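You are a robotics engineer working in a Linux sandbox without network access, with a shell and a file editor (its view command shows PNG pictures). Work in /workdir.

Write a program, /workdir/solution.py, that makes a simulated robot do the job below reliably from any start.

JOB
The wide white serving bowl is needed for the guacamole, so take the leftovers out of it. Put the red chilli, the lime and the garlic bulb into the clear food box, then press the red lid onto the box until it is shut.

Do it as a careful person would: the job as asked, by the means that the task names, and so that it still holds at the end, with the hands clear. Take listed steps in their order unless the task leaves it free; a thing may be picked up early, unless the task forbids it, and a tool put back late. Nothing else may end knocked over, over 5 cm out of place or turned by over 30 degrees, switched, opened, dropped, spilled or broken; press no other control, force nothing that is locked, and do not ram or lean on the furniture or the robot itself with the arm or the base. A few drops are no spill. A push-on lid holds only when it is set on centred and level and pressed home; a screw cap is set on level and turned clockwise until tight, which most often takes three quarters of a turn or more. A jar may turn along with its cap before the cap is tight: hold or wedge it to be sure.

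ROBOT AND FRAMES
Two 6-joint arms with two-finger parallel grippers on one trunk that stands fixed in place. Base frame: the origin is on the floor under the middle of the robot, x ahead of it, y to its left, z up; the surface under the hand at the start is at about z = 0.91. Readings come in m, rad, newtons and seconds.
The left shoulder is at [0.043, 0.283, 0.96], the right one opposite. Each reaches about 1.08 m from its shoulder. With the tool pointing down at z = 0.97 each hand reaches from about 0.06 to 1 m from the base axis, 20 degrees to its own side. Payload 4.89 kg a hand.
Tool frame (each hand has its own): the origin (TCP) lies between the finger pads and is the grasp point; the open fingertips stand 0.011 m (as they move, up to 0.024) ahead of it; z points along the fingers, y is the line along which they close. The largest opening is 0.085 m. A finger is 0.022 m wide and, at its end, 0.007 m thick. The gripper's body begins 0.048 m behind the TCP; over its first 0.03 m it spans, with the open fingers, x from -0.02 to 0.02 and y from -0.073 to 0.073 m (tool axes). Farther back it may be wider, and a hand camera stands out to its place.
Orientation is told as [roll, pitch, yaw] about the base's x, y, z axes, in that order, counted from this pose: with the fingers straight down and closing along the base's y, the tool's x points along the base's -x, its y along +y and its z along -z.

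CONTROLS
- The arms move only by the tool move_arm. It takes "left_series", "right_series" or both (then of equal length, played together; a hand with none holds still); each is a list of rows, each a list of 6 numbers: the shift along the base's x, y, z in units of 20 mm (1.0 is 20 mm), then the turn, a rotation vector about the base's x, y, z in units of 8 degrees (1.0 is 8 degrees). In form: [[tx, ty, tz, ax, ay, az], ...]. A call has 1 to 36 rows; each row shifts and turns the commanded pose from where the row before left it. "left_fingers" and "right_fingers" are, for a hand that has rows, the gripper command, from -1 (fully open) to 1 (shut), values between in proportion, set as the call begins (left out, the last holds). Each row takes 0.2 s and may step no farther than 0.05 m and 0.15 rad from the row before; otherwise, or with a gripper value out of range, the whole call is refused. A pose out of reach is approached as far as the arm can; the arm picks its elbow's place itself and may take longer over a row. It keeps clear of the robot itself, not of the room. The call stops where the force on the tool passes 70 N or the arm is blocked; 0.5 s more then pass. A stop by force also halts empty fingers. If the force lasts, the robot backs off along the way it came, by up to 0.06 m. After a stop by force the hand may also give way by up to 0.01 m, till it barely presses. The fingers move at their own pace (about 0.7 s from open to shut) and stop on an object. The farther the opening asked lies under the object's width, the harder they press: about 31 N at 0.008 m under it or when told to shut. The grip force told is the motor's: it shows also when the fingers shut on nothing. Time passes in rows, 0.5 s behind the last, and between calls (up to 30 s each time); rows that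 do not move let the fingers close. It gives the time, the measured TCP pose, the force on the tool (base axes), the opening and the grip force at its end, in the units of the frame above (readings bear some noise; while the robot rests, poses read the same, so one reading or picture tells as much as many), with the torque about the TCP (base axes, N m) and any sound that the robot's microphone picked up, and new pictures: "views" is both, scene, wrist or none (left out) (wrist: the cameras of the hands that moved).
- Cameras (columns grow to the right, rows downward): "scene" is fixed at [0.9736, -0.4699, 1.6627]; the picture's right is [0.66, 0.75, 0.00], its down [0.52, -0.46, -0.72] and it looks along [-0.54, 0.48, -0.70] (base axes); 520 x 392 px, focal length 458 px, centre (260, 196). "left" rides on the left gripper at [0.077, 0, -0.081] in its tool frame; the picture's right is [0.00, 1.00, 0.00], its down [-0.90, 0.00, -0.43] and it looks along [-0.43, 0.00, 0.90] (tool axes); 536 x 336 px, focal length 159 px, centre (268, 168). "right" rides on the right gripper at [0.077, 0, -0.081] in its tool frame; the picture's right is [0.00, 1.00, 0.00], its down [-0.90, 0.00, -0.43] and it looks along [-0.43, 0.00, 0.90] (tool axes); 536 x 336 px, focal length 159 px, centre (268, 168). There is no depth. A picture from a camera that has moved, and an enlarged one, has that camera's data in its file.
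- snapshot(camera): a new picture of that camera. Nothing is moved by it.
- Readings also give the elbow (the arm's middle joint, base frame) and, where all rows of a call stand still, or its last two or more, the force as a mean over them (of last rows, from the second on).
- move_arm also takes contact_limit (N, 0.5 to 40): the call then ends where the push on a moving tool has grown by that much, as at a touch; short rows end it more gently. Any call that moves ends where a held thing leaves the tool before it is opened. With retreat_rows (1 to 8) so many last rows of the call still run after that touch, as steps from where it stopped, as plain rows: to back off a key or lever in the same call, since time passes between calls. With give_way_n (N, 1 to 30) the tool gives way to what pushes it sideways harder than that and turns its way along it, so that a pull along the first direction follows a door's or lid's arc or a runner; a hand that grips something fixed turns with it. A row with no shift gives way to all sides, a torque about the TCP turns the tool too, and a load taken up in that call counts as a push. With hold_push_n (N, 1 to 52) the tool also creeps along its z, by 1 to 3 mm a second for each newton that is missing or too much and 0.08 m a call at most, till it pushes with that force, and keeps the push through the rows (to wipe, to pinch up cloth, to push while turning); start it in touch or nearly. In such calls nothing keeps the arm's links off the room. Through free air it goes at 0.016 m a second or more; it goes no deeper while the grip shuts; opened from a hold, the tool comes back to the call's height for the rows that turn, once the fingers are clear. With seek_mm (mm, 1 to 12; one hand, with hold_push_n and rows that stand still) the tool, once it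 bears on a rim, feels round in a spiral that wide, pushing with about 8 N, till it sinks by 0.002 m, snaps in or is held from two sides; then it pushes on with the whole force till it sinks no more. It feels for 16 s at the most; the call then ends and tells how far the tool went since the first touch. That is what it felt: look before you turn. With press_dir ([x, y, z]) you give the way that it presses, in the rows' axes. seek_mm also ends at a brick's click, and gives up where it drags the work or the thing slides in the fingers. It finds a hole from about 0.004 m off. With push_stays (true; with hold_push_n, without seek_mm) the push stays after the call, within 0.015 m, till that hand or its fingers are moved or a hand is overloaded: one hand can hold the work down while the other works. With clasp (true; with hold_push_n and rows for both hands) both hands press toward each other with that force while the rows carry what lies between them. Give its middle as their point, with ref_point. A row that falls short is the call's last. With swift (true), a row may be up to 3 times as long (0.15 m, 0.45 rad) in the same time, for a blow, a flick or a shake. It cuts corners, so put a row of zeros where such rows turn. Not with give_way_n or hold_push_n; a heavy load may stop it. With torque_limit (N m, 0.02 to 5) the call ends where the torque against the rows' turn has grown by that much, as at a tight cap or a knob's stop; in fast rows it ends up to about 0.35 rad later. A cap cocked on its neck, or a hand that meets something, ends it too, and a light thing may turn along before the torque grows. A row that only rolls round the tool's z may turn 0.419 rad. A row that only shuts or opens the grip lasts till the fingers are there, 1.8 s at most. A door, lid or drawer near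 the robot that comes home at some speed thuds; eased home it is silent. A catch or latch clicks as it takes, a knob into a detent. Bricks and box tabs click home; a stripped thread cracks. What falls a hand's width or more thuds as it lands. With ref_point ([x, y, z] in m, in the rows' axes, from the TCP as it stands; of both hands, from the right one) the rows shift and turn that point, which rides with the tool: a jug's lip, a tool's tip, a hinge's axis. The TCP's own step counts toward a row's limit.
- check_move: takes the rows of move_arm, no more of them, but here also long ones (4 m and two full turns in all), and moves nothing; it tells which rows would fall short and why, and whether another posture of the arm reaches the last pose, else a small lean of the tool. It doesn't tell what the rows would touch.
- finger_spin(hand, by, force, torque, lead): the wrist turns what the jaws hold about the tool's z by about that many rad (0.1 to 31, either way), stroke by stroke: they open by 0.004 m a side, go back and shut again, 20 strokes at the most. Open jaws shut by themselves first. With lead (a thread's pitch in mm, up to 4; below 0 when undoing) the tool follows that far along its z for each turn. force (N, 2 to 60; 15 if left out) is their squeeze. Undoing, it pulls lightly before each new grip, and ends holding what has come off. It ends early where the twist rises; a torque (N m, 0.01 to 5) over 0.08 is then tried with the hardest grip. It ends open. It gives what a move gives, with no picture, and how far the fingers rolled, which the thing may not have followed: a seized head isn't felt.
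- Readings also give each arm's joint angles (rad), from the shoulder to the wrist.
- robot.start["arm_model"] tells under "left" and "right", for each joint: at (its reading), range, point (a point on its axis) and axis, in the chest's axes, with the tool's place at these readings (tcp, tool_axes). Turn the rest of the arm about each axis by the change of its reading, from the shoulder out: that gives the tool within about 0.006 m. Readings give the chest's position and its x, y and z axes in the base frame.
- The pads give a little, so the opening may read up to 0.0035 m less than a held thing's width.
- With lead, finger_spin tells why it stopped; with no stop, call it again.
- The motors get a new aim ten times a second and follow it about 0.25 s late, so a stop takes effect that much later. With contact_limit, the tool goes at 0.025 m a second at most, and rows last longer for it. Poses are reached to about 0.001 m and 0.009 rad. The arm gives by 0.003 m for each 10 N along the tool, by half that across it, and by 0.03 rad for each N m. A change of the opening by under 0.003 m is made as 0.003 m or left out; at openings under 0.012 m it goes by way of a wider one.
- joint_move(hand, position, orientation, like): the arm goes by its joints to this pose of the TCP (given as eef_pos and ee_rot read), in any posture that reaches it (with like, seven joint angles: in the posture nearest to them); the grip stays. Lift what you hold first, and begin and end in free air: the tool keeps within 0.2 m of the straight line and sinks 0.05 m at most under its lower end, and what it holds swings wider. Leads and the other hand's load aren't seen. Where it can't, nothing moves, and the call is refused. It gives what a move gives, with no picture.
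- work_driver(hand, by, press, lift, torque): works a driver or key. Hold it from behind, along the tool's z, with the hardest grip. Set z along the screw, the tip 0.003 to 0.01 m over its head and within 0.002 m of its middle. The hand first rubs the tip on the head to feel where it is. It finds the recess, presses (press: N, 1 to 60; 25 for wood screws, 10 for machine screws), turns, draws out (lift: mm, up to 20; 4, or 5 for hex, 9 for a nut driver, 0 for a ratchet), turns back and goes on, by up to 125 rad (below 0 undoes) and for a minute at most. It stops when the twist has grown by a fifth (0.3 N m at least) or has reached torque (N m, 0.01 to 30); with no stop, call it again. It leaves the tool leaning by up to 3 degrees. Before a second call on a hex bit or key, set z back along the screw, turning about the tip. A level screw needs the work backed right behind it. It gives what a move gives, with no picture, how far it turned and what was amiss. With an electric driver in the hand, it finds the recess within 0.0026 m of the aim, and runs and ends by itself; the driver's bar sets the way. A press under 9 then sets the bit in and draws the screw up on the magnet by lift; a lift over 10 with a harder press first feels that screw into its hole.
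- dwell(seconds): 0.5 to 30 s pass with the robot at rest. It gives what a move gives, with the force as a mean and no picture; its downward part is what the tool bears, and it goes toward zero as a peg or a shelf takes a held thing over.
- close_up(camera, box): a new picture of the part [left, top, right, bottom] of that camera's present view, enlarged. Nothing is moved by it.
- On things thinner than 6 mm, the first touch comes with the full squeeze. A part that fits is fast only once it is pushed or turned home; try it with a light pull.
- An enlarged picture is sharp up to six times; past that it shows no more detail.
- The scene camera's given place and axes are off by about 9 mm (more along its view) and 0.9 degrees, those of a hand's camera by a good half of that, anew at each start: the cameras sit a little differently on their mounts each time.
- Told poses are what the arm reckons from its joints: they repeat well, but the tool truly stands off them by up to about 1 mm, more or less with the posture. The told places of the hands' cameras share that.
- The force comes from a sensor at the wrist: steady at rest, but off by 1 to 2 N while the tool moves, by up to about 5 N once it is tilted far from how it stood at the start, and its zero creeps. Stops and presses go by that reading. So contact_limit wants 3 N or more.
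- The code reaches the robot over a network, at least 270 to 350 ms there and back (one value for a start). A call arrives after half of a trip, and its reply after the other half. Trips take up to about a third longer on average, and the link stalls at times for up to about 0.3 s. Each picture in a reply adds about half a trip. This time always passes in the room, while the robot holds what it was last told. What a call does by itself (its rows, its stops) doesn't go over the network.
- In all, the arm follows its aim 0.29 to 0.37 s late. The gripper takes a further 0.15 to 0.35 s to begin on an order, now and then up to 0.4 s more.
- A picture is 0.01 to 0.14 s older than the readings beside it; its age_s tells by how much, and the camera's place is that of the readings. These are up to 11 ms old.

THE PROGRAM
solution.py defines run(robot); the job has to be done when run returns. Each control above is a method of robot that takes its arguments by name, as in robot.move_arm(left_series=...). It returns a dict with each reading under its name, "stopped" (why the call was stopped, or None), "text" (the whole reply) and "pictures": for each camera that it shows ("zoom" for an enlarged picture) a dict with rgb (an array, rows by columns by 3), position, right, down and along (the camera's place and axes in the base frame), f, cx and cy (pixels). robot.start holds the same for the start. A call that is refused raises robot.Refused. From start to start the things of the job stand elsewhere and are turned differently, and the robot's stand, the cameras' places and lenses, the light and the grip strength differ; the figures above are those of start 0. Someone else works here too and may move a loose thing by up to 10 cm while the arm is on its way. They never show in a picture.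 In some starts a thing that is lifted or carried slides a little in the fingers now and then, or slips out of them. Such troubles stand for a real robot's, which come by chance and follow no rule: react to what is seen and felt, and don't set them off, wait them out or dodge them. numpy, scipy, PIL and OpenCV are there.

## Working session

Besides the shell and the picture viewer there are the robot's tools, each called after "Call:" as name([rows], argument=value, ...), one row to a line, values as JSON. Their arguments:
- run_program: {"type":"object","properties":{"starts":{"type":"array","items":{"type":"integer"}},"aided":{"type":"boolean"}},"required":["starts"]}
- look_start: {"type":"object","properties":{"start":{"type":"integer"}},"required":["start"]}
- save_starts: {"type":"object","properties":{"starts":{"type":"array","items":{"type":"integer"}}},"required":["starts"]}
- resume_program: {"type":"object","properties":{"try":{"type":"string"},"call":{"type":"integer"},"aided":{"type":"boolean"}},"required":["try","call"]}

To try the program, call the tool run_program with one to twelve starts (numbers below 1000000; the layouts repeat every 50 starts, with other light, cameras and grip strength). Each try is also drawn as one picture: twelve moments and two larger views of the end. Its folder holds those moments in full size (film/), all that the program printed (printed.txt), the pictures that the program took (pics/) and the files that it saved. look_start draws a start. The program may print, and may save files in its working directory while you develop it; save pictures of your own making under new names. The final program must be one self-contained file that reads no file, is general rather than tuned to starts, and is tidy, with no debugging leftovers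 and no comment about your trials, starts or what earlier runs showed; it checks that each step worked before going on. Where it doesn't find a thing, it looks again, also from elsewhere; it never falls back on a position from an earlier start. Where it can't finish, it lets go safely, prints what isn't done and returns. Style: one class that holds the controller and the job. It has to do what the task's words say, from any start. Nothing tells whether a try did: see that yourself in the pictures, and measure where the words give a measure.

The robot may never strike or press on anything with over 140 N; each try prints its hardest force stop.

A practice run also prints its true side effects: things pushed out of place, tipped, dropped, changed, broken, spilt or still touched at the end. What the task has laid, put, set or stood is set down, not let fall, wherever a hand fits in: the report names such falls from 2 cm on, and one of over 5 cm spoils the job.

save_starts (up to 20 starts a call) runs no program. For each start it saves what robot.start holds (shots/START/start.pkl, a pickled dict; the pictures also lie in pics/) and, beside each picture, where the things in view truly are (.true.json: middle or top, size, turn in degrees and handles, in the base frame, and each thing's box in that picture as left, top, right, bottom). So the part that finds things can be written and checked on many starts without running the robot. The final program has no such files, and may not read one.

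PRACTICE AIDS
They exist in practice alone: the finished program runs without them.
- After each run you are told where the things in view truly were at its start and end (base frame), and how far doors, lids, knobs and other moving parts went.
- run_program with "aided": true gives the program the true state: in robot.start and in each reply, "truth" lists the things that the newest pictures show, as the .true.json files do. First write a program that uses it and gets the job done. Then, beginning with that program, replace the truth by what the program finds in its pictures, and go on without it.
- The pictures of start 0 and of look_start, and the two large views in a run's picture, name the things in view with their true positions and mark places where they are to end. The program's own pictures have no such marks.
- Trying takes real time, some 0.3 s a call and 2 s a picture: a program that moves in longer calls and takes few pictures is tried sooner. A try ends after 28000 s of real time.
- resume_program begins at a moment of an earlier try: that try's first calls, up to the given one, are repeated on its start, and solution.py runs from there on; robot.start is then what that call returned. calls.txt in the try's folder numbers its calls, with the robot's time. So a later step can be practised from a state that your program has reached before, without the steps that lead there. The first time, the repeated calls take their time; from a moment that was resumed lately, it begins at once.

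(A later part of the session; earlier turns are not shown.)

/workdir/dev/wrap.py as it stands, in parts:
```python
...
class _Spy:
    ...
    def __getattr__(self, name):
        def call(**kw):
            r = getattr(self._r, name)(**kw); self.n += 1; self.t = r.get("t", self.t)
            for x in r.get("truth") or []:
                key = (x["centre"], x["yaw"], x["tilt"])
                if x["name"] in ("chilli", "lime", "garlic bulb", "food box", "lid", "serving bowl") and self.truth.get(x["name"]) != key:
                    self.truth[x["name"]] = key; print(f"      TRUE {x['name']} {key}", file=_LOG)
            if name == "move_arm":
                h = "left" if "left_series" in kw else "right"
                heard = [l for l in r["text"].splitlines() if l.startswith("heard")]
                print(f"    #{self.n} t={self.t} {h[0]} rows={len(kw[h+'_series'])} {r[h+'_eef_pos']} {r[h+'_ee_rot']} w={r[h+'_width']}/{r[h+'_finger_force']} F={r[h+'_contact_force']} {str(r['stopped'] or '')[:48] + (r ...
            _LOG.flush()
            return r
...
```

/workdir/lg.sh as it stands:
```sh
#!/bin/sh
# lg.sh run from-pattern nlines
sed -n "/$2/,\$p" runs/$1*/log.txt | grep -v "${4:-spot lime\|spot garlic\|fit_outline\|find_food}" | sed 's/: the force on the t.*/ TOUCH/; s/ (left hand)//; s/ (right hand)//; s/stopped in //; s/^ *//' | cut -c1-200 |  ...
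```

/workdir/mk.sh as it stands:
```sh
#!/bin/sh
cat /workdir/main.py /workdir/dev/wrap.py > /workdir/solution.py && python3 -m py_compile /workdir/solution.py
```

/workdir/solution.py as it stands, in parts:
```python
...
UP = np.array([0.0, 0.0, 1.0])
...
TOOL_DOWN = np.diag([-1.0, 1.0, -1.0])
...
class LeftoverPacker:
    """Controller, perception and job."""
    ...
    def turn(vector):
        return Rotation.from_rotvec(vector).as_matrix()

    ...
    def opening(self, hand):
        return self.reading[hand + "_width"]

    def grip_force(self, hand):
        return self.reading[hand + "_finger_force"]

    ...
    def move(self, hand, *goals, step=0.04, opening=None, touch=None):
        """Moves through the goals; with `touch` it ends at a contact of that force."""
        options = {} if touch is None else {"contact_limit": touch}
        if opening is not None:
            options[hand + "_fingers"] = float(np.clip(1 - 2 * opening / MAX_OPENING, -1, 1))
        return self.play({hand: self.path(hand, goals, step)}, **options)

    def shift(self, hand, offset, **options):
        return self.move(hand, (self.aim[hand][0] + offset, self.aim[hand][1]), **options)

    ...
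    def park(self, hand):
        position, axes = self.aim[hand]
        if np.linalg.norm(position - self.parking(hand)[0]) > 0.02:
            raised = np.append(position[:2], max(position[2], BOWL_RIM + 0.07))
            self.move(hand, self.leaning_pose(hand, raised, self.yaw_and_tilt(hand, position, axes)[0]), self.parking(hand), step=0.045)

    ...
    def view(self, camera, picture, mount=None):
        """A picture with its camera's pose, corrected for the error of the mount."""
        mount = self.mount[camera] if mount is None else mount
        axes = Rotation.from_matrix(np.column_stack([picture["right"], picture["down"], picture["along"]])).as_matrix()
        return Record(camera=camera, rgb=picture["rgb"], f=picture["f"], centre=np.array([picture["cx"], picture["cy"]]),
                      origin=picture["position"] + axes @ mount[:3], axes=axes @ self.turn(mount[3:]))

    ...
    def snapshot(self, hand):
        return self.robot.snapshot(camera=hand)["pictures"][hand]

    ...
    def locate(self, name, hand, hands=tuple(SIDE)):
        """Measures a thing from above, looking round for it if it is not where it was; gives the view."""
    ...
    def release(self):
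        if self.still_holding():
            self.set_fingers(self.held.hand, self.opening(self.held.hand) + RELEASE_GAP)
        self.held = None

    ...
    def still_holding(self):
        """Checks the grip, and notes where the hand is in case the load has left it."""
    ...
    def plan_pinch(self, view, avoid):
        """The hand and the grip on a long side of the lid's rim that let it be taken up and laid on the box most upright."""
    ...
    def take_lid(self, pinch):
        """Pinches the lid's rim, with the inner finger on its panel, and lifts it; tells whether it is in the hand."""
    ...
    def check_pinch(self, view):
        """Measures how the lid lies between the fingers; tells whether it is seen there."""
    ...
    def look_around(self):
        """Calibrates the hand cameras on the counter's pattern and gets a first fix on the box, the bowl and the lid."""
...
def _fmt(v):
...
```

```bash
cd /workdir; sed -i 's/key = (x\["centre"\], x\["yaw"\], x\["tilt"\])/key = (x.get("centre"), x.get("yaw"), x.get("tilt"))/' dev/wrap.py; ./lg.sh 016_start0 "calibrate" 70 zzz | tail -n +3; echo; ./lg.sh 016_start9 "take_lid" 150 zzz
```

```text
= fit_outline box -> {position=[0.6519, -0.0941, 0.968] axes=R(h=95.0,z=[0.0, 0.0, 1.0]) share=0.4145 sure=False}
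= fit_outline bowl -> {position=[0.6891, 0.2008, 1.009] axes=R(h=0.0,z=[0.0, 0.0, 1.0]) share=0.4101 sure=False}
= fit_outline lid -> {position=[0.6315, -0.3396, 0.91] axes=R(h=90.0,z=[0.0, 0.0, 1.0]) share=0.6414 sure=True}
#10 t=19.2 r rows=7 [0.6417, -0.3973, 1.0584] [-0.002, -0.001, -1.401] w=0.0851/0.1 F=[-0.4, -0.1, 0.0]  
= fit_outline lid -> {position=[0.6305, -0.3395, 0.91] axes=R(h=90.1,z=[0.0, 0.0, 1.0]) share=1.0000 sure=True}
= plan_pinch  -> {cost=1.2924 hand=right side=1 grip={position=[0.0, 0.0432, 0.0374] axes=R(h=180.0,z=[0.0, 0.0, -1.0])} end=0}
> take_lid ({cost=1.2924 hand=right side=1 grip={position=[0.0, 0.0432, 0.0374] axes=R(h=180.0,z=[0.0, 0.0, -1.0])} end=0}) #11
#12 t=26.4 r rows=24 [0.5867, -0.3396, 1.0168] [0.002, 0.003, 1.572] w=0.0245/0.0 F=[-0.3, 0.2, 0.3]  
= fit_outline lid -> {position=[0.6306, -0.3319, 0.91] axes=R(h=90.2,z=[0.0, 0.0, 1.0]) share=0.6291 sure=True}
= fit_outline lid -> {position=[0.6305, -0.3393, 0.9105] axes=R(h=89.9,z=[-0.0, 0.01, 1.0]) share=0.9677 sure=True}
#14 t=28.3 r rows=1 [0.5865, -0.3389, 0.9918] [0.002, 0.016, 1.571] w=0.0245/0.0 F=[-0.3, 0.0, 0.4]  
#15 t=30.7 r rows=7 [0.5869, -0.339, 0.9594] [0.002, 0.016, 1.571] w=0.0245/0.1 F=[-0.1, -0.4, 0.2]  
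#16 t=31.9 r rows=1 [0.5869, -0.339, 0.9595] [0.0, 0.016, 1.571] w=0.0245/0.0 F=[-0.2, -0.6, 0.4]  
#17 t=35.3 r rows=16 [0.5872, -0.339, 0.9479] [0.0, 0.016, 1.571] w=0.0245/0.1 F=[-0.2, 0.0, 0.7] row 13: the force on thet 
#18 t=36.9 r rows=1 [0.5873, -0.339, 0.9484] [0.0, 0.016, 1.571] w=0.0121/30.8 F=[0.2, -0.1, 1.7]  
TRUE lid ([0.629, -0.341, 0.943], -90.0, 0)
#19 t=38.7 r rows=4 [0.5869, -0.3389, 0.9722] [0.0, 0.016, 1.571] w=0.0121/30.5 F=[-0.3, 0.0, -0.2]  
= take_lid  -> True
> lay_lid (0) #19
#20 t=42.4 l rows=12 [0.419, 0.5599, 1.1901] [-0.002, 0.003, 0.0] w=0.0851/0.1 F=[0.9, -0.2, -0.5]  
TRUE lid ([0.68, -0.069, 1.037], -85.0, 1)
#21 t=45.6 r rows=11 [0.6371, -0.0707, 1.0665] [-0.001, -0.003, 1.658] w=0.0121/30.8 F=[-0.6, 0.3, -0.3]  
= fit_outline box -> {position=[0.6525, -0.0936, 0.968] axes=R(h=95.4,z=[0.0, 0.0, 1.0]) share=0.8148 sure=True}
= fit_outline lid -> {position=[0.6802, -0.0669, 1.0286] axes=R(h=94.8,z=[0.01, -0.01, 1.0]) share=1.0000 sure=True}
= fit_outline lid -> {position=[0.6802, -0.0669, 1.0286] axes=R(h=94.8,z=[0.01, -0.01, 1.0]) share=1.0000 sure=True}
grip [0.0002, 0.0435, 0.0377] [ 0.22  0.49 -0.37]
= check_pinch  -> True
TRUE lid ([0.651, -0.096, 0.994], -85.0, 1)
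#23 t=48.3 r rows=5 [0.6086, -0.0985, 1.0236] [-0.005, 0.005, 1.665] w=0.0121/30.9 F=[-0.4, 0.2, -0.2]  
TRUE lid ([0.652, -0.096, 0.988], -85.0, 1)
#24 t=49.4 r rows=1 [0.6087, -0.0982, 1.0182] [-0.005, 0.005, 1.665] w=0.0121/30.7 F=[-0.6, 0.4, -0.2]  
TRUE lid ([0.652, -0.095, 0.989], -84.0, 1)
#25 t=50.6 r rows=1 [0.6094, -0.0975, 1.0184] [-0.01, 0.01, 1.674] w=0.0121/30.6 F=[-0.6, 0.1, -0.3]  
TRUE lid ([0.652, -0.096, 0.989], -84.0, 1)
#26 t=51.8 r rows=1 [0.6092, -0.0978, 1.0184] [-0.009, 0.009, 1.672] w=0.0121/30.6 F=[-0.6, 0.1, -0.1]  
TRUE lid ([0.652, -0.096, 0.971], -84.0, 0)
#27 t=56.2 r rows=18 [0.6091, -0.0977, 1.0004] [-0.009, 0.009, 1.672] w=0.0121/30.5 F=[-0.5, 0.4, 1.0] row 18: the force on thet 
#28 t=57.8 r rows=1 [0.6091, -0.0978, 1.0005] [-0.009, 0.009, 1.672] w=0.0209/0.1 F=[0.1, 0.0, 0.2]  
#29 t=59.6 r rows=4 [0.6089, -0.0977, 1.025] [-0.009, 0.009, 1.672] w=0.0209/0.0 F=[-0.1, 0.1, -0.3]  
= lay_lid  -> True
> press_lid (right) #29
#30 t=61.2 r rows=3 [0.6525, -0.0943, 1.029] [0.0, 0.002, 1.672] w=0.0/24.7 F=[-0.6, 0.4, 0.2]  
TRUE lid ([0.652, -0.096, 0.969], -84.0, 0)
#31 t=67.4 r rows=25 [0.6532, -0.094, 0.9987] [-0.003, 0.0, 1.672] w=0.0/20.8 F=[-0.7, 0.0, 2.8] row 25: the force on thet ['heard: snap']
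#32 t=69.2 r rows=4 [0.6525, -0.0938, 1.0275] [-0.005, 0.002, 1.672] w=0.0/25.0 F=[-0.4, 0.4, -0.3]  
= press_lid right -> True
#33 t=73.0 r rows=14 [0.4195, -0.5607, 1.1896] [0.005, -0.001, -0.002] w=0.0/24.8 F=[0.0, 0.1, 0.3]  

> take_lid ({cost=1.1669 hand=right side=1 grip={position=[0.0, 0.0432, 0.0374] axes=R(h=180.0,z=[0.0, 0.0, -1.0])} end=0}) #11
#12 t=22.9 l rows=12 [0.4202, 0.5602, 1.1897] [-0.002, 0.0, 0.002] w=0.0851/0.0 F=[0.1, 0.3, 0.1]  
#13 t=29.5 r rows=24 [0.4727, -0.2081, 1.0164] [-0.002, 0.003, 1.578] w=0.0239/0.1 F=[-0.1, 0.2, -0.1]  
= fit_outline lid -> {position=[0.5146, -0.2087, 0.91] axes=R(h=90.2,z=[0.0, 0.0, 1.0]) share=0.9682 sure=True}
#15 t=31.4 r rows=1 [0.4726, -0.2092, 0.9915] [-0.002, 0.004, 1.576] w=0.0239/0.1 F=[0.0, 0.2, 0.5]  
#16 t=33.7 r rows=7 [0.4726, -0.209, 0.9587] [-0.002, 0.004, 1.576] w=0.0239/0.0 F=[0.2, 0.0, 0.0]  
#17 t=34.9 r rows=1 [0.4726, -0.209, 0.9588] [-0.002, 0.004, 1.576] w=0.0239/0.1 F=[0.0, -0.1, 0.1]  
#18 t=36.0 r rows=1 [0.4718, -0.2088, 0.9588] [-0.003, 0.004, 1.576] w=0.0239/0.1 F=[0.3, 0.0, -0.1]  
#19 t=37.2 r rows=1 [0.4719, -0.2089, 0.9587] [0.004, -0.007, 1.576] w=0.0239/0.1 F=[0.2, -0.1, 0.0]  
#20 t=38.4 r rows=1 [0.4719, -0.2089, 0.9588] [0.004, -0.007, 1.576] w=0.0239/0.1 F=[0.1, 0.0, 0.0]  
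#21 t=41.9 r rows=16 [0.4714, -0.2089, 0.9473] [-0.002, 0.004, 1.576] w=0.0239/0.0 F=[-0.3, 0.1, 0.7] row 13: the force on thet 
TRUE lid ([0.514, -0.21, 0.918], -90.0, 0)
#22 t=43.6 r rows=1 [0.4714, -0.2088, 0.9478] [-0.004, 0.004, 1.576] w=0.0122/31.9 F=[-0.2, -0.6, 1.9]  
TRUE lid ([0.513, -0.21, 0.918], -90.0, 0)
#23 t=45.2 r rows=4 [0.4714, -0.2089, 0.9718] [-0.004, 0.004, 1.576] w=0.0/24.4 F=[-0.2, -0.3, -1.0] row 4: the held thing lee 
= take_lid  -> False
#24 t=47.4 r rows=6 [0.514, -0.1518, 1.0586] [-0.002, 0.005, 1.578] w=0.0/24.8 F=[-0.6, -0.4, -0.5]  
= fit_outline lid -> {position=[0.515, -0.2082, 0.91] axes=R(h=90.7,z=[0.0, 0.0, 1.0]) share=1.0000 sure=True}
= plan_pinch  -> {cost=1.2584 hand=right side=-1 grip={position=[0.0, -0.0432, 0.0374] axes=R(h=-0.0,z=[0.0, 0.0, -1.0])} end=3.1416}
> take_lid ({cost=1.2584 hand=right side=-1 grip={position=[0.0, -0.0432, 0.0374] axes=R(h=-0.0,z=[0.0, 0.0, -1.0])} end=3.1416}) #25
#26 t=54.8 r rows=25 [0.558, -0.2072, 1.017] [-0.002, 0.005, -1.557] w=0.0239/0.1 F=[-0.4, 0.0, 0.2]  
= fit_outline lid -> {position=[0.5153, -0.2084, 0.91] axes=R(h=90.7,z=[0.0, 0.0, 1.0]) share=0.9167 sure=True}
#28 t=56.6 r rows=1 [0.5578, -0.2072, 0.9919] [-0.002, 0.004, -1.555] w=0.0239/0.1 F=[0.6, 0.1, -0.1]  
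#29 t=59.0 r rows=7 [0.5585, -0.2071, 0.9595] [-0.002, 0.005, -1.555] w=0.0239/0.1 F=[0.1, -0.1, -0.1]  
#30 t=60.2 r rows=1 [0.5585, -0.2072, 0.9596] [-0.002, 0.005, -1.555] w=0.0239/0.1 F=[0.1, -0.1, -0.4]  
#31 t=61.3 r rows=1 [0.5583, -0.207, 0.9582] [-0.002, 0.005, -1.555] w=0.0239/0.1 F=[-0.2, 0.2, -0.1]  
#32 t=62.6 r rows=1 [0.5582, -0.2079, 0.9596] [-0.004, -0.003, -1.555] w=0.0239/0.0 F=[0.1, 0.0, -0.2]  
#33 t=63.7 r rows=1 [0.5581, -0.2078, 0.9595] [-0.004, -0.003, -1.555] w=0.0239/0.0 F=[0.0, -0.2, -0.5]  
#34 t=67.2 r rows=16 [0.5583, -0.2073, 0.9474] [-0.004, -0.003, -1.555] w=0.0239/0.0 F=[0.4, 0.0, 0.7] row 13: the force on thet 
TRUE lid ([0.515, -0.21, 0.918], -89.0, 0)
#35 t=68.8 r rows=1 [0.5585, -0.2074, 0.9481] [-0.003, -0.004, -1.557] w=0.0122/32.3 F=[0.0, 0.0, 1.7]  
TRUE lid ([0.516, -0.21, 0.942], -89.0, 0)
#36 t=70.5 r rows=4 [0.5588, -0.2074, 0.972] [-0.003, -0.004, -1.555] w=0.0122/31.7 F=[-0.1, -0.1, -1.2]  
= take_lid  -> True
> lay_lid (3.1416) #36
TRUE lid ([0.507, -0.116, 0.923], 1.0, 2)
#37 t=74.3 r rows=27 [0.5112, -0.0571, 1.0795] [-0.005, 0.0, 0.028] w=0.0/26.1 F=[-0.4, -0.4, -0.6] row 15: the held thing le 
= lay_lid  -> False
TRUE lid ([0.507, -0.116, 0.918], 0.0, 0)
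#38 t=76.7 r rows=7 [0.5725, -0.2074, 1.0589] [0.001, 0.0, 0.028] w=0.0/25.1 F=[-0.1, -0.2, -0.4]  
= fit_outline lid -> {position=[0.5043, -0.1894, 0.91] axes=R(h=-0.0,z=[0.0, 0.0, 1.0]) share=0.0000 sure=False}
= fit_outline lid -> {position=[0.5094, -0.1141, 0.9094] axes=R(h=0.4,z=[0.0, 0.01, 1.0]) share=0.8049 sure=True}
= plan_pinch  -> {cost=1.3218 hand=right side=-1 grip={position=[0.0, -0.0432, 0.0374] axes=R(h=-0.0,z=[0.0, 0.0, -1.0])} end=3.1416}
> take_lid ({cost=1.3218 hand=right side=-1 grip={position=[0.0, -0.0432, 0.0374] axes=R(h=-0.0,z=[0.0, 0.0, -1.0])} end=3.1416}) #39
#40 t=80.2 r rows=6 [0.5091, -0.0699, 1.0167] [-0.011, 0.005, 0.007] w=0.0239/0.1 F=[-0.2, 0.0, -0.1]  
= fit_outline lid -> {position=[0.5086, -0.1144, 0.91] axes=R(h=0.1,z=[0.0, 0.0, 1.0]) share=0.9805 sure=True}
#42 t=82.1 r rows=1 [0.5087, -0.0713, 0.9922] [0.0, 0.004, 0.0] w=0.0239/0.0 F=[-0.1, -0.3, -0.2]  
#43 t=84.5 r rows=7 [0.5081, -0.0711, 0.9596] [0.0, 0.002, 0.0] w=0.0239/0.0 F=[-0.2, 0.0, 0.1]  
#44 t=85.6 r rows=1 [0.5081, -0.0711, 0.9597] [0.0, 0.002, 0.0] w=0.0239/0.0 F=[-0.1, -0.2, 0.5]  
#45 t=89.1 r rows=16 [0.5084, -0.0711, 0.9475] [0.0, 0.002, 0.0] w=0.0239/0.0 F=[0.2, -0.1, 0.4] row 13: the force on thet 
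TRUE lid ([0.507, -0.115, 0.918], 0.0, 0)
#46 t=90.8 r rows=1 [0.5084, -0.0711, 0.948] [-0.002, 0.002, 0.0] w=0.0122/32.4 F=[-0.1, 0.1, 1.1]  
TRUE lid ([0.507, -0.115, 0.942], 0.0, 0)
#47 t=92.6 r rows=4 [0.5085, -0.0711, 0.9718] [0.0, 0.002, 0.0] w=0.0122/31.6 F=[-0.1, -0.2, -1.1]  
= take_lid  -> True
> lay_lid (3.1416) #47
TRUE lid ([0.509, 0.085, 1.037], 89.0, 0)
#48 t=96.8 r rows=16 [0.4662, 0.0875, 1.0668] [-0.002, 0.0, 1.555] w=0.0122/31.5 F=[0.0, -0.1, -0.4]  
TRUE lid ([0.51, 0.085, 1.037], 89.0, 0)
= fit_outline box -> {position=[0.4799, 0.064, 0.968] axes=R(h=88.8,z=[0.0, 0.0, 1.0]) share=0.9390 sure=True}
= fit_outline lid -> {position=[0.5109, 0.0864, 1.0287] axes=R(h=-90.8,z=[0.01, 0.01, 1.0]) share=0.9920 sure=True}
= fit_outline lid -> {position=[0.5109, 0.0864, 1.0287] axes=R(h=-90.8,z=[0.01, 0.01, 1.0]) share=0.9920 sure=True}
grip [-0.0002, -0.0451, 0.0376] [179.94  -0.44  -0.75]
= check_pinch  -> True
TRUE lid ([0.477, 0.063, 0.994], 89.0, 1)
#50 t=99.5 r rows=5 [0.4338, 0.0653, 1.023] [-0.01, -0.007, 1.546] w=0.0122/32.2 F=[-0.4, 0.0, -0.7]  
TRUE lid ([0.478, 0.063, 0.989], 89.0, 1)
#51 t=100.6 r rows=1 [0.4342, 0.0656, 1.0181] [-0.01, -0.009, 1.546] w=0.0122/31.8 F=[-0.6, -0.2, -0.3]  
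#52 t=101.8 r rows=1 [0.4341, 0.0655, 1.018] [-0.01, -0.007, 1.546] w=0.0122/31.3 F=[-0.4, 0.0, -0.3]  
TRUE lid ([0.479, 0.063, 0.99], 89.0, 1)
#53 t=103.0 r rows=1 [0.4352, 0.0652, 1.0192] [-0.019, -0.005, 1.555] w=0.0122/31.9 F=[-0.2, 0.1, -0.4]  
TRUE lid ([0.478, 0.063, 0.989], 89.0, 0)
#54 t=104.2 r rows=1 [0.435, 0.0652, 1.019] [-0.009, -0.007, 1.547] w=0.0122/32.3 F=[-0.3, 0.0, -0.4]  
TRUE lid ([0.475, 0.065, 0.977], 88.0, 7)
#55 t=106.7 r rows=18 [0.4349, 0.0653, 1.0079] [-0.01, -0.007, 1.547] w=0.0/25.6 F=[-0.1, -0.2, 0.3] row 9: the held thing lee 
#56 t=108.7 r rows=4 [0.4349, 0.0651, 1.0332] [-0.01, -0.007, 1.547] w=0.0/25.4 F=[0.0, -0.2, -0.9]  
= lay_lid  -> False
#57 t=110.9 r rows=6 [0.5103, -0.057, 1.0593] [0.0, 0.002, 1.545] w=0.0/25.7 F=[-0.6, 0.2, -0.2]  
= fit_outline lid -> {position=[0.4706, -0.0684, 0.91] axes=R(h=0.0,z=[0.0, 0.0, 1.0]) share=0.0000 sure=False}
= fit_outline lid -> {position=[0.5366, -0.1044, 0.971] axes=R(h=176.0,z=[0.0, 0.0, 1.0]) share=0.0000 sure=False}
= fit_outline lid -> {position=[0.4804, 0.0666, 0.91] axes=R(h=-177.2,z=[0.0, 0.0, 1.0]) share=0.3125 sure=False}
= fit_outline lid -> {position=[0.4665, 0.0903, 0.9447] axes=R(h=79.6,z=[-0.01, -0.19, 0.98]) share=0.4930 sure=False}
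#60 t=117.2 r rows=13 [0.4197, -0.5596, 1.1905] [0.009, 0.001, -0.009] w=0.0/25.5 F=[0.1, 0.5, -0.2]  
#61 t=121.8 l rows=17 [0.6072, 0.0002, 1.1492] [0.0, -0.002, 0.002] w=0.0851/0.0 F=[0.4, 0.5, 0.2]  
= fit_outline lid -> {position=[0.4713, 0.071, 0.91] axes=R(h=87.7,z=[0.0, 0.0, 1.0]) share=0.3116 sure=False}
= fit_outline lid -> {position=[0.4753, 0.0638, 0.9712] axes=R(h=87.9,z=[-0.13, 0.1, 0.99]) share=0.9806 sure=True}
#63 t=127.7 l rows=15 [0.4193, 0.5604, 1.19] [0.0, -0.003, 0.002] w=0.0851/0.0 F=[0.2, -0.2, 0.1]  
#64 t=132.5 r rows=19 [0.532, 0.0645, 1.0712] [0.005, 0.002, -0.007] w=0.0/25.8 F=[-0.2, -0.5, -0.1]  
= fit_outline lid -> {position=[0.502, 0.0941, 0.91] axes=R(h=89.5,z=[0.0, 0.0, 1.0]) share=0.3476 sure=False}
= fit_outline lid -> {position=[0.4768, 0.0657, 0.9685] axes=R(h=88.2,z=[-0.12, 0.06, 0.99]) share=1.0000 sure=True}
= plan_pinch  -> {cost=1.4193 hand=left side=-1 grip={position=[0.0, -0.0432, 0.0374] axes=R(h=180.0,z=[0.0, 0.0, -1.0])} end=3.1416}
> take_lid ({cost=1.4193 hand=left side=-1 grip={position=[0.0, -0.0432, 0.0374] axes=R(h=180.0,z=[0.0, 0.0, -1.0])} end=3.1416}) #65
#66 t=137.7 r rows=16 [0.4189, -0.5593, 1.1917] [0.007, -0.004, -0.007] w=0.0/25.8 F=[-0.4, 0.4, -0.7]  
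#67 t=142.5 l rows=15 [0.4284, 0.0686, 1.0701] [0.12, -0.056, -1.597] w=0.0239/0.1 F=[-0.2, 0.2, 0.5]  
= fit_outline lid -> {position=[0.5068, 0.0654, 0.91] axes=R(h=88.3,z=[0.0, 0.0, 1.0]) share=0.3841 sure=False}
= fit_outline lid -> {position=[0.4759, 0.0641, 0.9691] axes=R(h=88.2,z=[-0.12, 0.05, 0.99]) share=0.9744 sure=True}
#69 t=144.7 l rows=1 [0.4274, 0.0671, 1.046] [0.124, -0.049, -1.606] w=0.0239/0.0 F=[-0.3, 0.7, 0.2]  
#70 t=147.1 l rows=7 [0.4279, 0.0671, 1.0135] [0.122, -0.049, -1.606] w=0.0239/0.1 F=[-0.5, 0.5, 0.8]  
#71 t=148.3 l rows=1 [0.4279, 0.0671, 1.0136] [0.124, -0.049, -1.606] w=0.0239/0.1 F=[-0.6, 0.3, 0.3]  
#72 t=149.4 l rows=1 [0.4279, 0.0668, 1.0123] [0.124, -0.049, -1.597] w=0.0239/0.0 F=[0.1, 0.3, 0.7]  
#73 t=150.6 l rows=1 [0.4287, 0.0666, 1.0125] [0.124, -0.042, -1.606] w=0.0239/0.2 F=[-0.5, 0.6, 0.5]  
#74 t=151.8 l rows=1 [0.4279, 0.0671, 1.0136] [0.124, -0.049, -1.597] w=0.0239/0.0 F=[-0.1, 0.3, 0.9]  
#75 t=155.5 l rows=16 [0.4281, 0.0667, 1.0004] [0.124, -0.049, -1.597] w=0.0243/0.2 F=[-0.5, 0.5, 1.7] row 14 TOUCH
TRUE food box ([0.478, 0.062, 0.94], 89.0, 0)
TRUE lid ([0.474, 0.065, 0.976], 88.0, 7)
#76 t=157.2 l rows=1 [0.4281, 0.0669, 1.0011] [0.125, -0.049, -1.597] w=0.0122/31.7 F=[-0.5, 0.3, 3.2]  
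TRUE lid ([0.474, 0.066, 1.0], 88.0, 7)
#77 t=159.0 l rows=4 [0.4279, 0.0671, 1.0249] [0.122, -0.049, -1.597] w=0.0122/32.1 F=[-0.4, 0.0, 0.0]  
= take_lid  -> True
> lay_lid (3.1416) #77
TRUE lid ([0.509, 0.039, 1.037], 89.0, 1)
#78 t=161.0 l rows=5 [0.4664, 0.0392, 1.0671] [0.0, -0.002, -1.587] w=0.0122/31.4 F=[0.1, 0.6, 0.0]  
TRUE lid ([0.509, 0.04, 1.037], 89.0, 1)
= fit_outline box -> {position=[0.4789, 0.0616, 0.968] axes=R(h=89.3,z=[0.0, 0.0, 1.0]) share=0.9241 sure=True}
= fit_outline lid -> {position=[0.5099, 0.0395, 1.0289] axes=R(h=-91.1,z=[0.01, 0.01, 1.0]) share=0.9274 sure=True}
= fit_outline lid -> {position=[0.5099, 0.0395, 1.0289] axes=R(h=-91.1,z=[0.01, 0.01, 1.0]) share=0.9274 sure=True}
grip [0.0014, -0.0437, 0.0379] [0.21 0.33 0.29]
= check_pinch  -> True
TRUE lid ([0.478, 0.062, 0.993], 90.0, 0)
#80 t=163.7 l rows=5 [0.4347, 0.0613, 1.0232] [0.003, 0.007, -1.578] w=0.0122/31.7 F=[-0.3, 0.3, 0.0]  
TRUE lid ([0.478, 0.062, 0.989], 90.0, 0)
#81 t=164.9 l rows=1 [0.4349, 0.0611, 1.0188] [0.003, 0.007, -1.578] w=0.0122/31.7 F=[-0.6, 0.1, 0.8]  
TRUE lid ([0.478, 0.062, 0.979], 90.0, 0)
#82 t=168.0 l rows=18 [0.4351, 0.0612, 1.0088] [0.007, 0.005, -1.578] w=0.0122/31.8 F=[-0.1, -0.3, 0.1] row 11 TOUCH
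TRUE lid ([0.479, 0.062, 0.971], 89.0, 0)
#83 t=169.6 l rows=1 [0.4351, 0.0612, 1.0088] [0.007, 0.005, -1.578] w=0.0209/0.2 F=[-0.1, -0.1, 0.3]  
#84 t=171.4 l rows=4 [0.4353, 0.061, 1.0341] [0.007, 0.005, -1.578] w=0.0209/0.2 F=[-0.5, -0.3, -0.7]  
= lay_lid  -> True
> press_lid (left) #84
#85 t=172.9 l rows=3 [0.4785, 0.0619, 1.0292] [0.0, -0.001, -1.576] w=0.0/25.2 F=[-0.6, 0.5, -0.5]  
TRUE lid ([0.478, 0.062, 0.969], 89.0, 0)
#86 t=178.9 l rows=25 [0.4796, 0.0612, 0.9984] [0.004, -0.003, -1.576] w=0.0/21.4 F=[0.3, -0.3, 4.3] row 25 TOUCH
#87 t=180.6 l rows=4 [0.4792, 0.0618, 1.0277] [0.002, -0.002, -1.576] w=0.0/25.4 F=[-0.3, -0.2, -0.7]  
= press_lid left -> True
#88 t=184.4 l rows=14 [0.4189, 0.5598, 1.19] [-0.004, -0.004, 0.002] w=0.0/25.4 F=[-0.4, 0.4, -0.2]  
```

View /workdir/runs/016_start0/film.png

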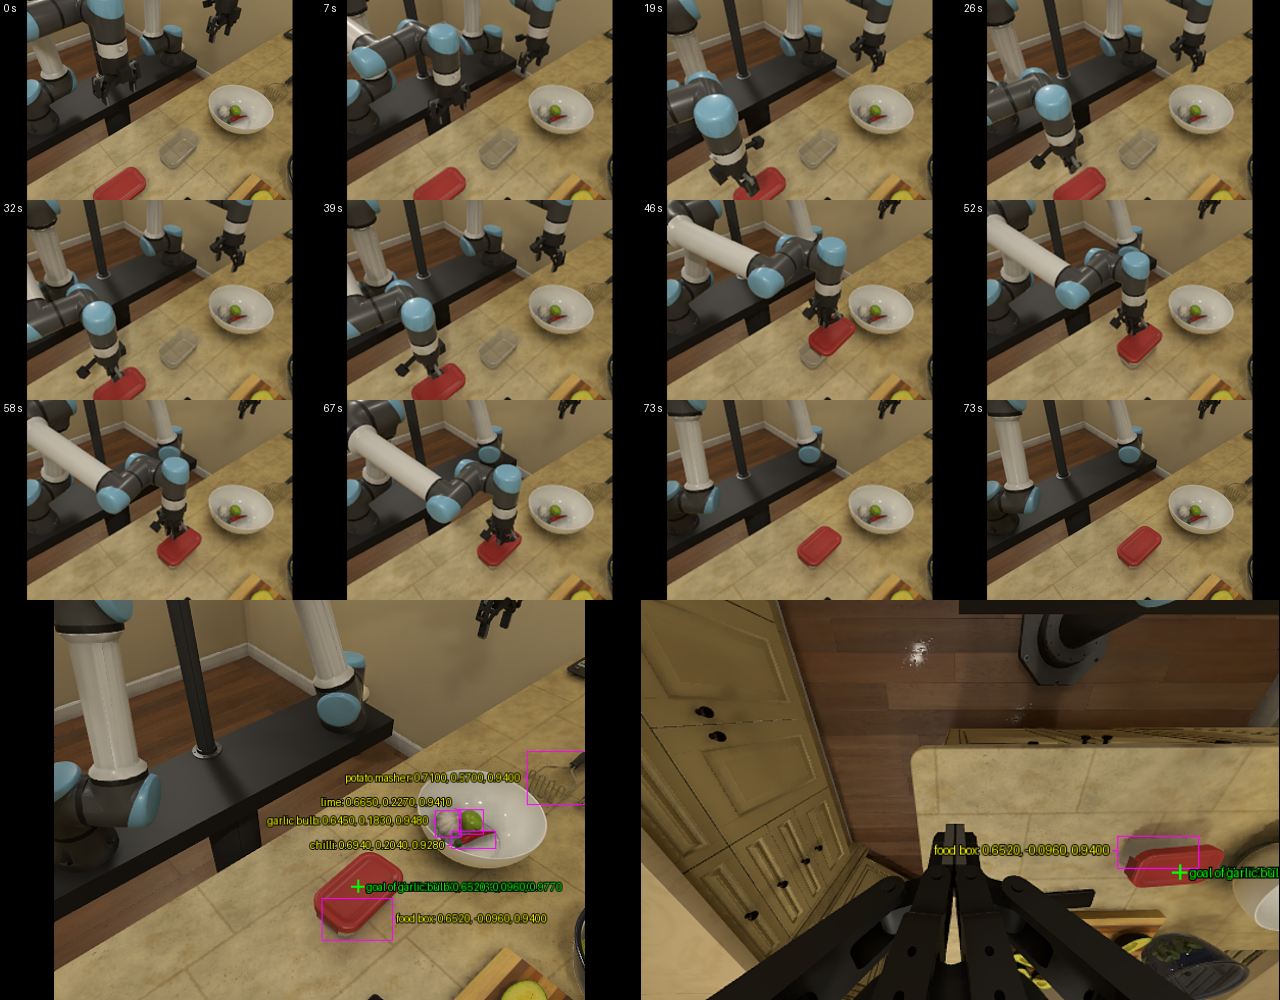

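```bash
cd /workdir && ./lg.sh 016_start21 "take_lid" 50 "fit_outline" | cut -c1-150; ./mk.sh; cat > dev/pinchtest.py <<'E'

def _pinch_test(self):
    self.look_around()
    self.park("left")
    for asked in (0.0, 0.006, 0.0, 0.008):
        pinch = self.plan_pinch(self.locate("lid", "right"), 0)
        hand = pinch.hand
        orig = self.set_fingers
        self.set_fingers = lambda h, o: orig(h, asked if o == 0 else o)
        ok = self.take_lid(pinch)
        self.set_fingers = orig
        print("asked", asked, "took", ok, self.grip_force(hand), self.opening(hand))
        for k in range(6):
            if not self.still_holding():
                print("   lost", self.robot.t); break
            if self.check_pinch(self.view(hand, self.snapshot(hand))):
                g = self.held.grip
                print("   ", self.robot.t, _fmt(g.position), np.round(np.degrees(Rotation.from_matrix(g.axes @ TOOL_DOWN).as_euler("ZYX")), 2), self.opening(hand), self.grip_force(hand))
            p, a = self.aim[hand]
            self.move(hand, (p + 0.03 * UP, self.turn(0.15 * UP) @ a), (p, a), (p + 0.03 * UP, self.turn(-0.15 * UP) @ a), (p, a), step=0.015)
        if self.still_holding():
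            self.move(hand, self.held.taken_at, step=0.004, touch=3)
            self.release()
            self.shift(hand, 0.04 * UP)
LeftoverPacker.run = _pinch_test
E
cat dev/pinchtest.py >> solution.py
```

```text
> take_lid ({cost=1.4230 hand=right side=1 grip={position=[0.0, 0.0432, 0.0374] axes=R(h=-0.0,z=[0.0, 0.0, -1.0])} end=3.1416}) #11
#12 t=22.6 r rows=4 [0.6054, -0.259, 1.0181] [-0.002, 0.0, -1.57] w=0.0237/0.0 F=[-0.7, 0.1, 0.8]  
#14 t=24.4 r rows=1 [0.6057, -0.2588, 0.9925] [-0.002, 0.0, -1.567] w=0.0237/0.1 F=[-0.6, 0.1, 1.0]  
#15 t=26.8 r rows=7 [0.6059, -0.2595, 0.96] [-0.002, 0.0, -1.567] w=0.0237/0.1 F=[-0.7, 0.4, 1.4]  
#16 t=28.0 r rows=1 [0.6059, -0.2595, 0.9601] [-0.002, 0.0, -1.567] w=0.0237/0.0 F=[-0.7, 0.3, 1.3]  
#17 t=29.2 r rows=1 [0.6059, -0.2595, 0.9601] [-0.002, 0.0, -1.567] w=0.0237/0.1 F=[-0.8, 0.3, 1.1]  
#18 t=30.3 r rows=1 [0.6049, -0.2587, 0.9591] [-0.002, 0.0, -1.567] w=0.0237/0.0 F=[-0.6, 0.2, 1.1]  
#19 t=31.5 r rows=1 [0.6049, -0.2587, 0.9591] [-0.002, 0.0, -1.576] w=0.0237/0.0 F=[-0.1, 0.0, 1.4]  
#20 t=35.0 r rows=16 [0.6055, -0.2589, 0.9469] [-0.002, 0.0, -1.576] w=0.0237/0.1 F=[-0.7, 0.4, 1.1] row 14: the force on thet 
#21 t=36.6 r rows=1 [0.6056, -0.2589, 0.9473] [-0.002, 0.0, -1.576] w=0.012/22.6 F=[-0.3, 0.6, 1.6]  
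TRUE lid ([0.648, -0.261, 0.943], -90.0, 0)
#22 t=38.4 r rows=4 [0.605, -0.2592, 0.9721] [-0.002, 0.0, -1.576] w=0.012/22.2 F=[-0.5, 0.1, -0.3]  
= take_lid  -> True
> lay_lid (3.1416) #22
TRUE lid ([0.648, -0.26, 0.943], -90.0, 0)
#23 t=42.0 l rows=12 [0.42, 0.5601, 1.19] [-0.005, 0.002, -0.002] w=0.0851/0.1 F=[0.1, -0.9, -0.1]  
TRUE lid ([0.821, -0.094, 1.037], 9.0, 2)
#24 t=46.4 r rows=17 [0.8263, -0.1356, 1.0668] [0.002, 0.002, 0.161] w=0.012/23.1 F=[-1.4, -0.2, 0.5]  
TRUE lid ([0.821, -0.094, 1.036], 9.0, 2)
grip [0.0004, 0.0454, 0.0372] [-1.7984e+02  1.5000e-01  2.5200e+00]
= check_pinch  -> True
TRUE lid ([0.799, -0.128, 0.994], 10.0, 0)
#26 t=49.2 r rows=5 [0.8057, -0.171, 1.0228] [0.044, 0.002, 0.176] w=0.012/23.0 F=[-0.6, 0.4, 0.3]  
TRUE lid ([0.8, -0.128, 0.989], 10.0, 0)
#27 t=50.4 r rows=1 [0.806, -0.1709, 1.0181] [0.044, 0.002, 0.174] w=0.012/22.8 F=[-0.4, 0.3, 1.1]  
#28 t=51.6 r rows=1 [0.8061, -0.1709, 1.018] [0.044, 0.002, 0.174] w=0.012/22.9 F=[-0.2, 0.1, 1.2]  
TRUE lid ([0.801, -0.128, 0.989], 10.0, 0)
#29 t=52.7 r rows=1 [0.8073, -0.171, 1.0179] [0.044, 0.002, 0.174] w=0.012/22.9 F=[-0.9, 0.2, 0.2]  
TRUE lid ([0.799, -0.128, 0.99], 10.0, 1)
#30 t=53.9 r rows=1 [0.806, -0.1713, 1.0179] [0.051, 0.005, 0.184] w=0.012/22.4 F=[0.2, -0.2, 0.3]  
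TRUE lid ([0.799, -0.128, 0.98], 10.0, 1)
#31 t=57.0 r rows=18 [0.8063, -0.1712, 1.0081] [0.051, 0.005, 0.185] w=0.012/22.3 F=[-1.1, -0.2, 1.4] row 11: the force on thet 
TRUE lid ([0.8, -0.128, 0.971], 10.0, 0)
#32 t=58.6 r rows=1 [0.8063, -0.1712, 1.0081] [0.051, 0.005, 0.185] w=0.0211/0.1 F=[-0.9, -0.2, 0.7]  
#33 t=60.3 r rows=4 [0.8064, -0.1711, 1.0326] [0.051, 0.005, 0.185] w=0.0211/0.1 F=[-0.1, 0.2, 0.4]  
= lay_lid  -> True
> press_lid (right) #33
#34 t=62.2 r rows=4 [0.7996, -0.1264, 1.0291] [0.002, 0.004, 0.183] w=0.0/17.6 F=[-0.7, -0.4, 0.6]  
TRUE lid ([0.8, -0.128, 0.969], 10.0, 0)
#35 t=68.2 r rows=25 [0.7992, -0.1262, 0.9972] [0.002, -0.007, 0.184] w=0.0/12.8 F=[-3.9, -1.5, 32.9]  ['heard: snap']
#36 t=70.0 r rows=4 [0.7993, -0.1266, 1.0099] [-0.002, 0.009, 0.173] w=0.0/17.7 F=[-1.2, 0.2, 0.2]  
= press_lid right -> True
#37 t=74.4 r rows=16 [0.4194, -0.5601, 1.191] [0.002, -0.002, 0.002] w=0.0/17.7 F=[0.1, 0.7, 0.3]  
```

Call:
run_program(starts=[9,59,0,7])

```text
start 9: the program ran to its end; ended at 161 s after 93 calls; force stops 0; side effects: none; picture: runs/017_start9/film.png
truly, at the start (base frame, m): chilli middle [0.694, 0.204, 0.928], turned -108.0 degrees; food box middle [0.479, 0.062, 0.94], turned 89.0 degrees; lime middle [0.665, 0.227, 0.941], turned -34.0 degrees; garlic bulb middle [0.645, 0.183, 0.948], turned -41.0 degrees; lid middle [0.513, -0.21, 0.918], turned -90.0 degrees; serving bowl middle [0.69, 0.2, 0.96], turned -90.0 degrees
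truly, at the end (base frame, m): chilli middle [0.694, 0.204, 0.928], turned -108.0 degrees; food box middle [0.479, 0.062, 0.94], turned 89.0 degrees; lime middle [0.665, 0.227, 0.941], turned -34.0 degrees; garlic bulb middle [0.645, 0.183, 0.948], turned -41.0 degrees; lid middle [0.512, -0.208, 0.918], turned -89.0 degrees; potato masher middle [0.71, 0.57, 0.94], turned -90.0 degrees
asked 0.0 took True 32.5 0.0122
    45.0 [-0.0006, 0.0445, 0.0383] [-0.13 -0.49 -0.23] 0.0122 32.5
    48.2 [-0.0007, 0.0442, 0.0377] [-0.05 -0.54 -0.26] 0.0122 31.4
    51.4 [-0.0004, 0.0445, 0.0385] [ 0.07 -0.54 -0.34] 0.0122 31.4
    54.5 [-0.0005, 0.0438, 0.038] [-0.04 -0.52 -0.4 ] 0.0122 31.3
    57.8 [-0.0004, 0.0445, 0.0387] [-0.06 -0.48 -0.32] 0.0122 31.7
   lost 60.1
asked 0.006 took False 0.1 0.0008
   lost 78.3
asked 0.0 took True 32.1 0.0122
    99.3 [-0.0003, 0.0443, 0.0383] [-0.03 -0.07 -0.18] 0.0122 32.1
    102.5 [-0.0005, 0.0444, 0.0384] [ 0.06 -0.1  -0.29] 0.0122 32.2
    105.6 [-0.0006, 0.0444, 0.0387] [ 0.11 -0.03 -0.29] 0.0122 31.6
    108.8 [-0.0005, 0.0445, 0.0382] [ 0.04 -0.04 -0.34] 0.0122 31.9
    112.0 [-0.0005, 0.0445, 0.0382] [ 0.04 -0.03 -0.34] 0.0122 31.7
    115.2 [-0.0005, 0.0445, 0.0382] [ 0.09 -0.03 -0.37] 0.0122 31.6
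asked 0.008 took True 19.3 0.0122
    144.5 [-0.0012, 0.0445, 0.0381] [-0.07 -0.16 -0.29] 0.0122 19.3
    147.8 [-0.0006, 0.0443, 0.0383] [ 0.03 -0.22 -0.35] 0.0122 19.5
    151.0 [-0.0007, 0.0446, 0.0384] [-0.07 -0.22 -0.3 ] 0.0122 19.3
    154.3 [-0.0005, 0.0444, 0.0384] [-0.   -0.23 -0.52] 0.0122 19.3
    157.6 [-0.0005, 0.0444, 0.0384] [-0.06 -0.21 -0.39] 0.0122 19.2
   lost 160.6
sim time 160.6 calls 93

start 59: the program ran to its end; ended at 175 s after 94 calls; force stops 0; side effects: none; picture: runs/017_start59/film.png
truly, at the start (base frame, m): chilli middle [0.694, 0.204, 0.928], turned -108.0 degrees; food box middle [0.479, 0.062, 0.94], turned 89.0 degrees; lime middle [0.665, 0.227, 0.941], turned -34.0 degrees; garlic bulb middle [0.645, 0.183, 0.948], turned -41.0 degrees; lid middle [0.513, -0.21, 0.918], turned -90.0 degrees; serving bowl middle [0.69, 0.2, 0.96], turned -90.0 degrees
truly, at the end (base frame, m): chilli middle [0.694, 0.204, 0.928], turned -108.0 degrees; food box middle [0.479, 0.062, 0.94], turned 89.0 degrees; lime middle [0.665, 0.227, 0.941], turned -34.0 degrees; garlic bulb middle [0.645, 0.183, 0.948], turned -41.0 degrees; lid middle [0.517, -0.211, 0.918], turned -94.0 degrees; black phone middle [0.828, -0.254, 0.914], turned -85.0 degrees; potato masher middle [0.71, 0.57, 0.94], turned -90.0 degrees
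asked 0.0 took True 21.4 0.012
    44.4 [-0.001, 0.0438, 0.0378] [ 0.45 -0.   -0.67] 0.012 21.4
    48.4 [-0.0009, 0.0436, 0.0386] [ 0.37  0.06 -0.58] 0.012 21.8
    52.3 [-0.0006, 0.0437, 0.038] [ 0.49 -0.03 -0.67] 0.012 21.7
    56.4 [-0.0008, 0.0436, 0.0381] [ 0.37 -0.02 -0.66] 0.012 21.8
    60.3 [-0.0009, 0.0437, 0.0384] [ 0.38 -0.01 -0.66] 0.012 22.1
    64.3 [-0.0011, 0.0436, 0.0381] [ 0.42  0.04 -0.69] 0.012 21.7
asked 0.006 took True 14.0 0.012
    92.7 [-0.0007, 0.0438, 0.038] [ 0.37  0.09 -0.11] 0.012 14.0
    96.7 [-0.0007, 0.0436, 0.0379] [ 0.31  0.15 -0.24] 0.012 14.3
    100.6 [-0.0004, 0.0435, 0.0383] [ 0.38  0.18 -0.22] 0.012 13.3
    104.6 [-0.0004, 0.0436, 0.0382] [ 0.37  0.21 -0.27] 0.012 14.0
    108.4 [-0.0002, 0.0437, 0.038] [ 0.37  0.1  -0.2 ] 0.012 13.6
    112.3 [-0.0002, 0.0438, 0.038] [ 0.36  0.08 -0.23] 0.012 13.1
asked 0.0 took True 21.9 0.012
    138.7 [-0.0006, 0.0439, 0.0383] [ 0.3  -0.09 -0.45] 0.012 21.9
   lost 141.6
asked 0.008 took True 7.9 0.012
    159.7 [-0.0008, 0.0438, 0.0378] [ 0.36 -0.82 -0.52] 0.012 7.9
    163.7 [-0.0007, 0.0438, 0.0381] [ 0.43 -0.79 -0.55] 0.012 7.7
    167.6 [-0.0007, 0.0437, 0.0378] [ 0.44 -0.82 -0.58] 0.012 8.2
    171.5 [-0.0003, 0.0437, 0.0382] [ 0.46 -0.78 -0.56] 0.012 8.0
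   lost 174.8
sim time 174.8 calls 94

start 0: the program ran to its end; ended at 141 s after 80 calls; force stops 0; side effects: none; picture: runs/017_start0/film.png
truly, at the start (base frame, m): chilli middle [0.694, 0.204, 0.928], turned -108.0 degrees; food box middle [0.652, -0.096, 0.94], turned 95.0 degrees; lime middle [0.665, 0.227, 0.941], turned -34.0 degrees; garlic bulb middle [0.645, 0.183, 0.948], turned -41.0 degrees; lid middle [0.63, -0.341, 0.918], turned -90.0 degrees; serving bowl middle [0.69, 0.2, 0.96], turned -90.0 degrees; black phone middle [0.828, -0.254, 0.914], turned -85.0 degrees
truly, at the end (base frame, m): chilli middle [0.694, 0.204, 0.928], turned -108.0 degrees; food box middle [0.652, -0.096, 0.94], turned 95.0 degrees; lime middle [0.665, 0.227, 0.941], turned -34.0 degrees; garlic bulb middle [0.645, 0.183, 0.948], turned -41.0 degrees; lid middle [0.643, -0.346, 0.918], turned -91.0 degrees; black phone middle [0.828, -0.254, 0.914], turned -85.0 degrees; potato masher middle [0.71, 0.57, 0.94], turned -90.0 degrees; scored avocado cube middle [0.942, -0.059, 0.953], turned 103.0 degrees; big avocado half middle [1.008, -0.153, 0.955], turned 97.0 degrees
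asked 0.0 took True 30.8 0.0121
    44.1 [0.0, 0.043, 0.0379] [ 0.11  0.56 -0.31] 0.0121 30.8
   lost 46.7
asked 0.006 took True 20.1 0.0121
    64.2 [-0.0002, 0.0432, 0.0376] [ 0.06  0.26 -0.3 ] 0.0121 20.1
   lost 66.8
asked 0.0 took True 30.8 0.0121
    87.5 [-0.0003, 0.0425, 0.0382] [ 0.22 -0.6   0.34] 0.0121 30.8
    90.7 [-0.0002, 0.0429, 0.0379] [ 0.23 -0.52  0.4 ] 0.0121 30.4
   lost 93.7
asked 0.008 took True 13.9 0.0121
    116.4 [-0.0003, 0.043, 0.038] [ 0.31 -0.09 -0.1 ] 0.0121 13.9
    119.5 [-0.0001, 0.0428, 0.0379] [ 0.35 -0.05 -0.08] 0.0121 13.5
    122.7 [-0.0001, 0.0428, 0.0379] [ 0.32 -0.05 -0.11] 0.0121 13.1
    125.9 [-0.0003, 0.0428, 0.0381] [ 0.25 -0.09 -0.04] 0.0121 13.3
    128.9 [-0.0001, 0.043, 0.0381] [ 0.36 -0.05 -0.19] 0.0121 13.3
    132.1 [-0.0001, 0.043, 0.0382] [ 0.29 -0.09 -0.07] 0.0121 13.4
sim time 140.9 calls 80

start 7: the program ran to its end; ended at 223 s after 114 calls; force stops 0; side effects: none; picture: runs/017_start7/film.png
truly, at the start (base frame, m): chilli middle [0.694, 0.154, 0.928], turned -108.0 degrees; food box middle [0.744, -0.126, 0.94], turned -125.0 degrees; lime middle [0.665, 0.177, 0.941], turned -34.0 degrees; garlic bulb middle [0.645, 0.133, 0.948], turned -41.0 degrees; lid middle [0.63, -0.385, 0.918], turned -90.0 degrees; serving bowl middle [0.69, 0.15, 0.96], turned -90.0 degrees
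truly, at the end (base frame, m): chilli middle [0.694, 0.154, 0.928], turned -108.0 degrees; food box middle [0.744, -0.126, 0.94], turned -125.0 degrees; lime middle [0.665, 0.177, 0.941], turned -34.0 degrees; garlic bulb middle [0.645, 0.133, 0.948], turned -41.0 degrees; lid middle [0.632, -0.387, 0.918], turned -92.0 degrees; black phone middle [0.828, -0.304, 0.914], turned -85.0 degrees; potato masher middle [0.71, 0.52, 0.94], turned -90.0 degrees; scored avocado cube middle [0.947, -0.13, 0.956], turned 103.0 degrees; scored avocado cube middle [0.961, -0.148, 0.96], turned 103.0 degrees
asked 0.0 took True 31.0 0.0121
    47.7 [-0.0, 0.0437, 0.0365] [ 0.5  -0.37 -0.92] 0.0121 31.0
    51.8 [-0.0002, 0.0437, 0.0363] [ 0.47 -0.37 -0.91] 0.0121 31.2
    55.8 [-0.0002, 0.044, 0.0365] [ 0.4  -0.37 -0.91] 0.0121 30.7
    59.8 [-0.0001, 0.044, 0.0366] [ 0.5  -0.34 -0.97] 0.0121 30.3
    63.9 [-0.0001, 0.0436, 0.0366] [ 0.42 -0.32 -0.89] 0.0121 30.9
    67.9 [-0.0001, 0.0437, 0.0364] [ 0.38 -0.39 -0.9 ] 0.0121 30.8
asked 0.006 took True 19.6 0.0121
    96.9 [0.0, 0.0437, 0.0365] [ 0.29 -0.38 -0.68] 0.0121 19.6
    101.1 [0.0001, 0.0436, 0.0365] [ 0.38 -0.4  -0.68] 0.0121 19.6
    105.2 [0.0, 0.0436, 0.0367] [ 0.34 -0.43 -0.63] 0.0121 19.9
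    109.2 [-0.0001, 0.0435, 0.0367] [ 0.43 -0.44 -0.69] 0.0121 19.8
    113.3 [-0.0001, 0.0437, 0.0363] [ 0.43 -0.44 -0.64] 0.0121 20.3
    117.3 [-0.0, 0.0436, 0.0365] [ 0.45 -0.47 -0.77] 0.0121 20.5
asked 0.0 took True 30.4 0.0121
    144.4 [-0.0, 0.0438, 0.0363] [ 0.49 -0.52 -0.79] 0.0121 30.4
    148.5 [0.0001, 0.0437, 0.0363] [ 0.42 -0.51 -0.75] 0.0121 30.9
    152.6 [-0.0, 0.0436, 0.0365] [ 0.4  -0.42 -0.8 ] 0.0121 30.8
    156.7 [-0.0001, 0.0438, 0.0364] [ 0.42 -0.46 -0.84] 0.0121 30.7
    160.8 [-0.0002, 0.0438, 0.0362] [ 0.43 -0.46 -0.87] 0.0121 30.7
    164.9 [-0.0002, 0.0437, 0.0362] [ 0.44 -0.45 -0.76] 0.0121 30.9
asked 0.008 took True 13.7 0.0121
    192.3 [0.0003, 0.0438, 0.0365] [ 0.2  -0.4  -0.71] 0.0121 13.7
    196.3 [0.0001, 0.0437, 0.0365] [ 0.32 -0.38 -0.69] 0.0121 13.4
    200.4 [0.0001, 0.0436, 0.0366] [ 0.33 -0.37 -0.68] 0.0121 13.4
    204.8 [0.0002, 0.0437, 0.0363] [ 0.38 -0.39 -0.88] 0.0121 14.4
    209.0 [0.0002, 0.0438, 0.0364] [ 0.36 -0.42 -0.73] 0.0121 13.6
    213.1 [0.0001, 0.0437, 0.0363] [ 0.38 -0.41 -0.79] 0.0121 13.3
sim time 223.0 calls 114
```

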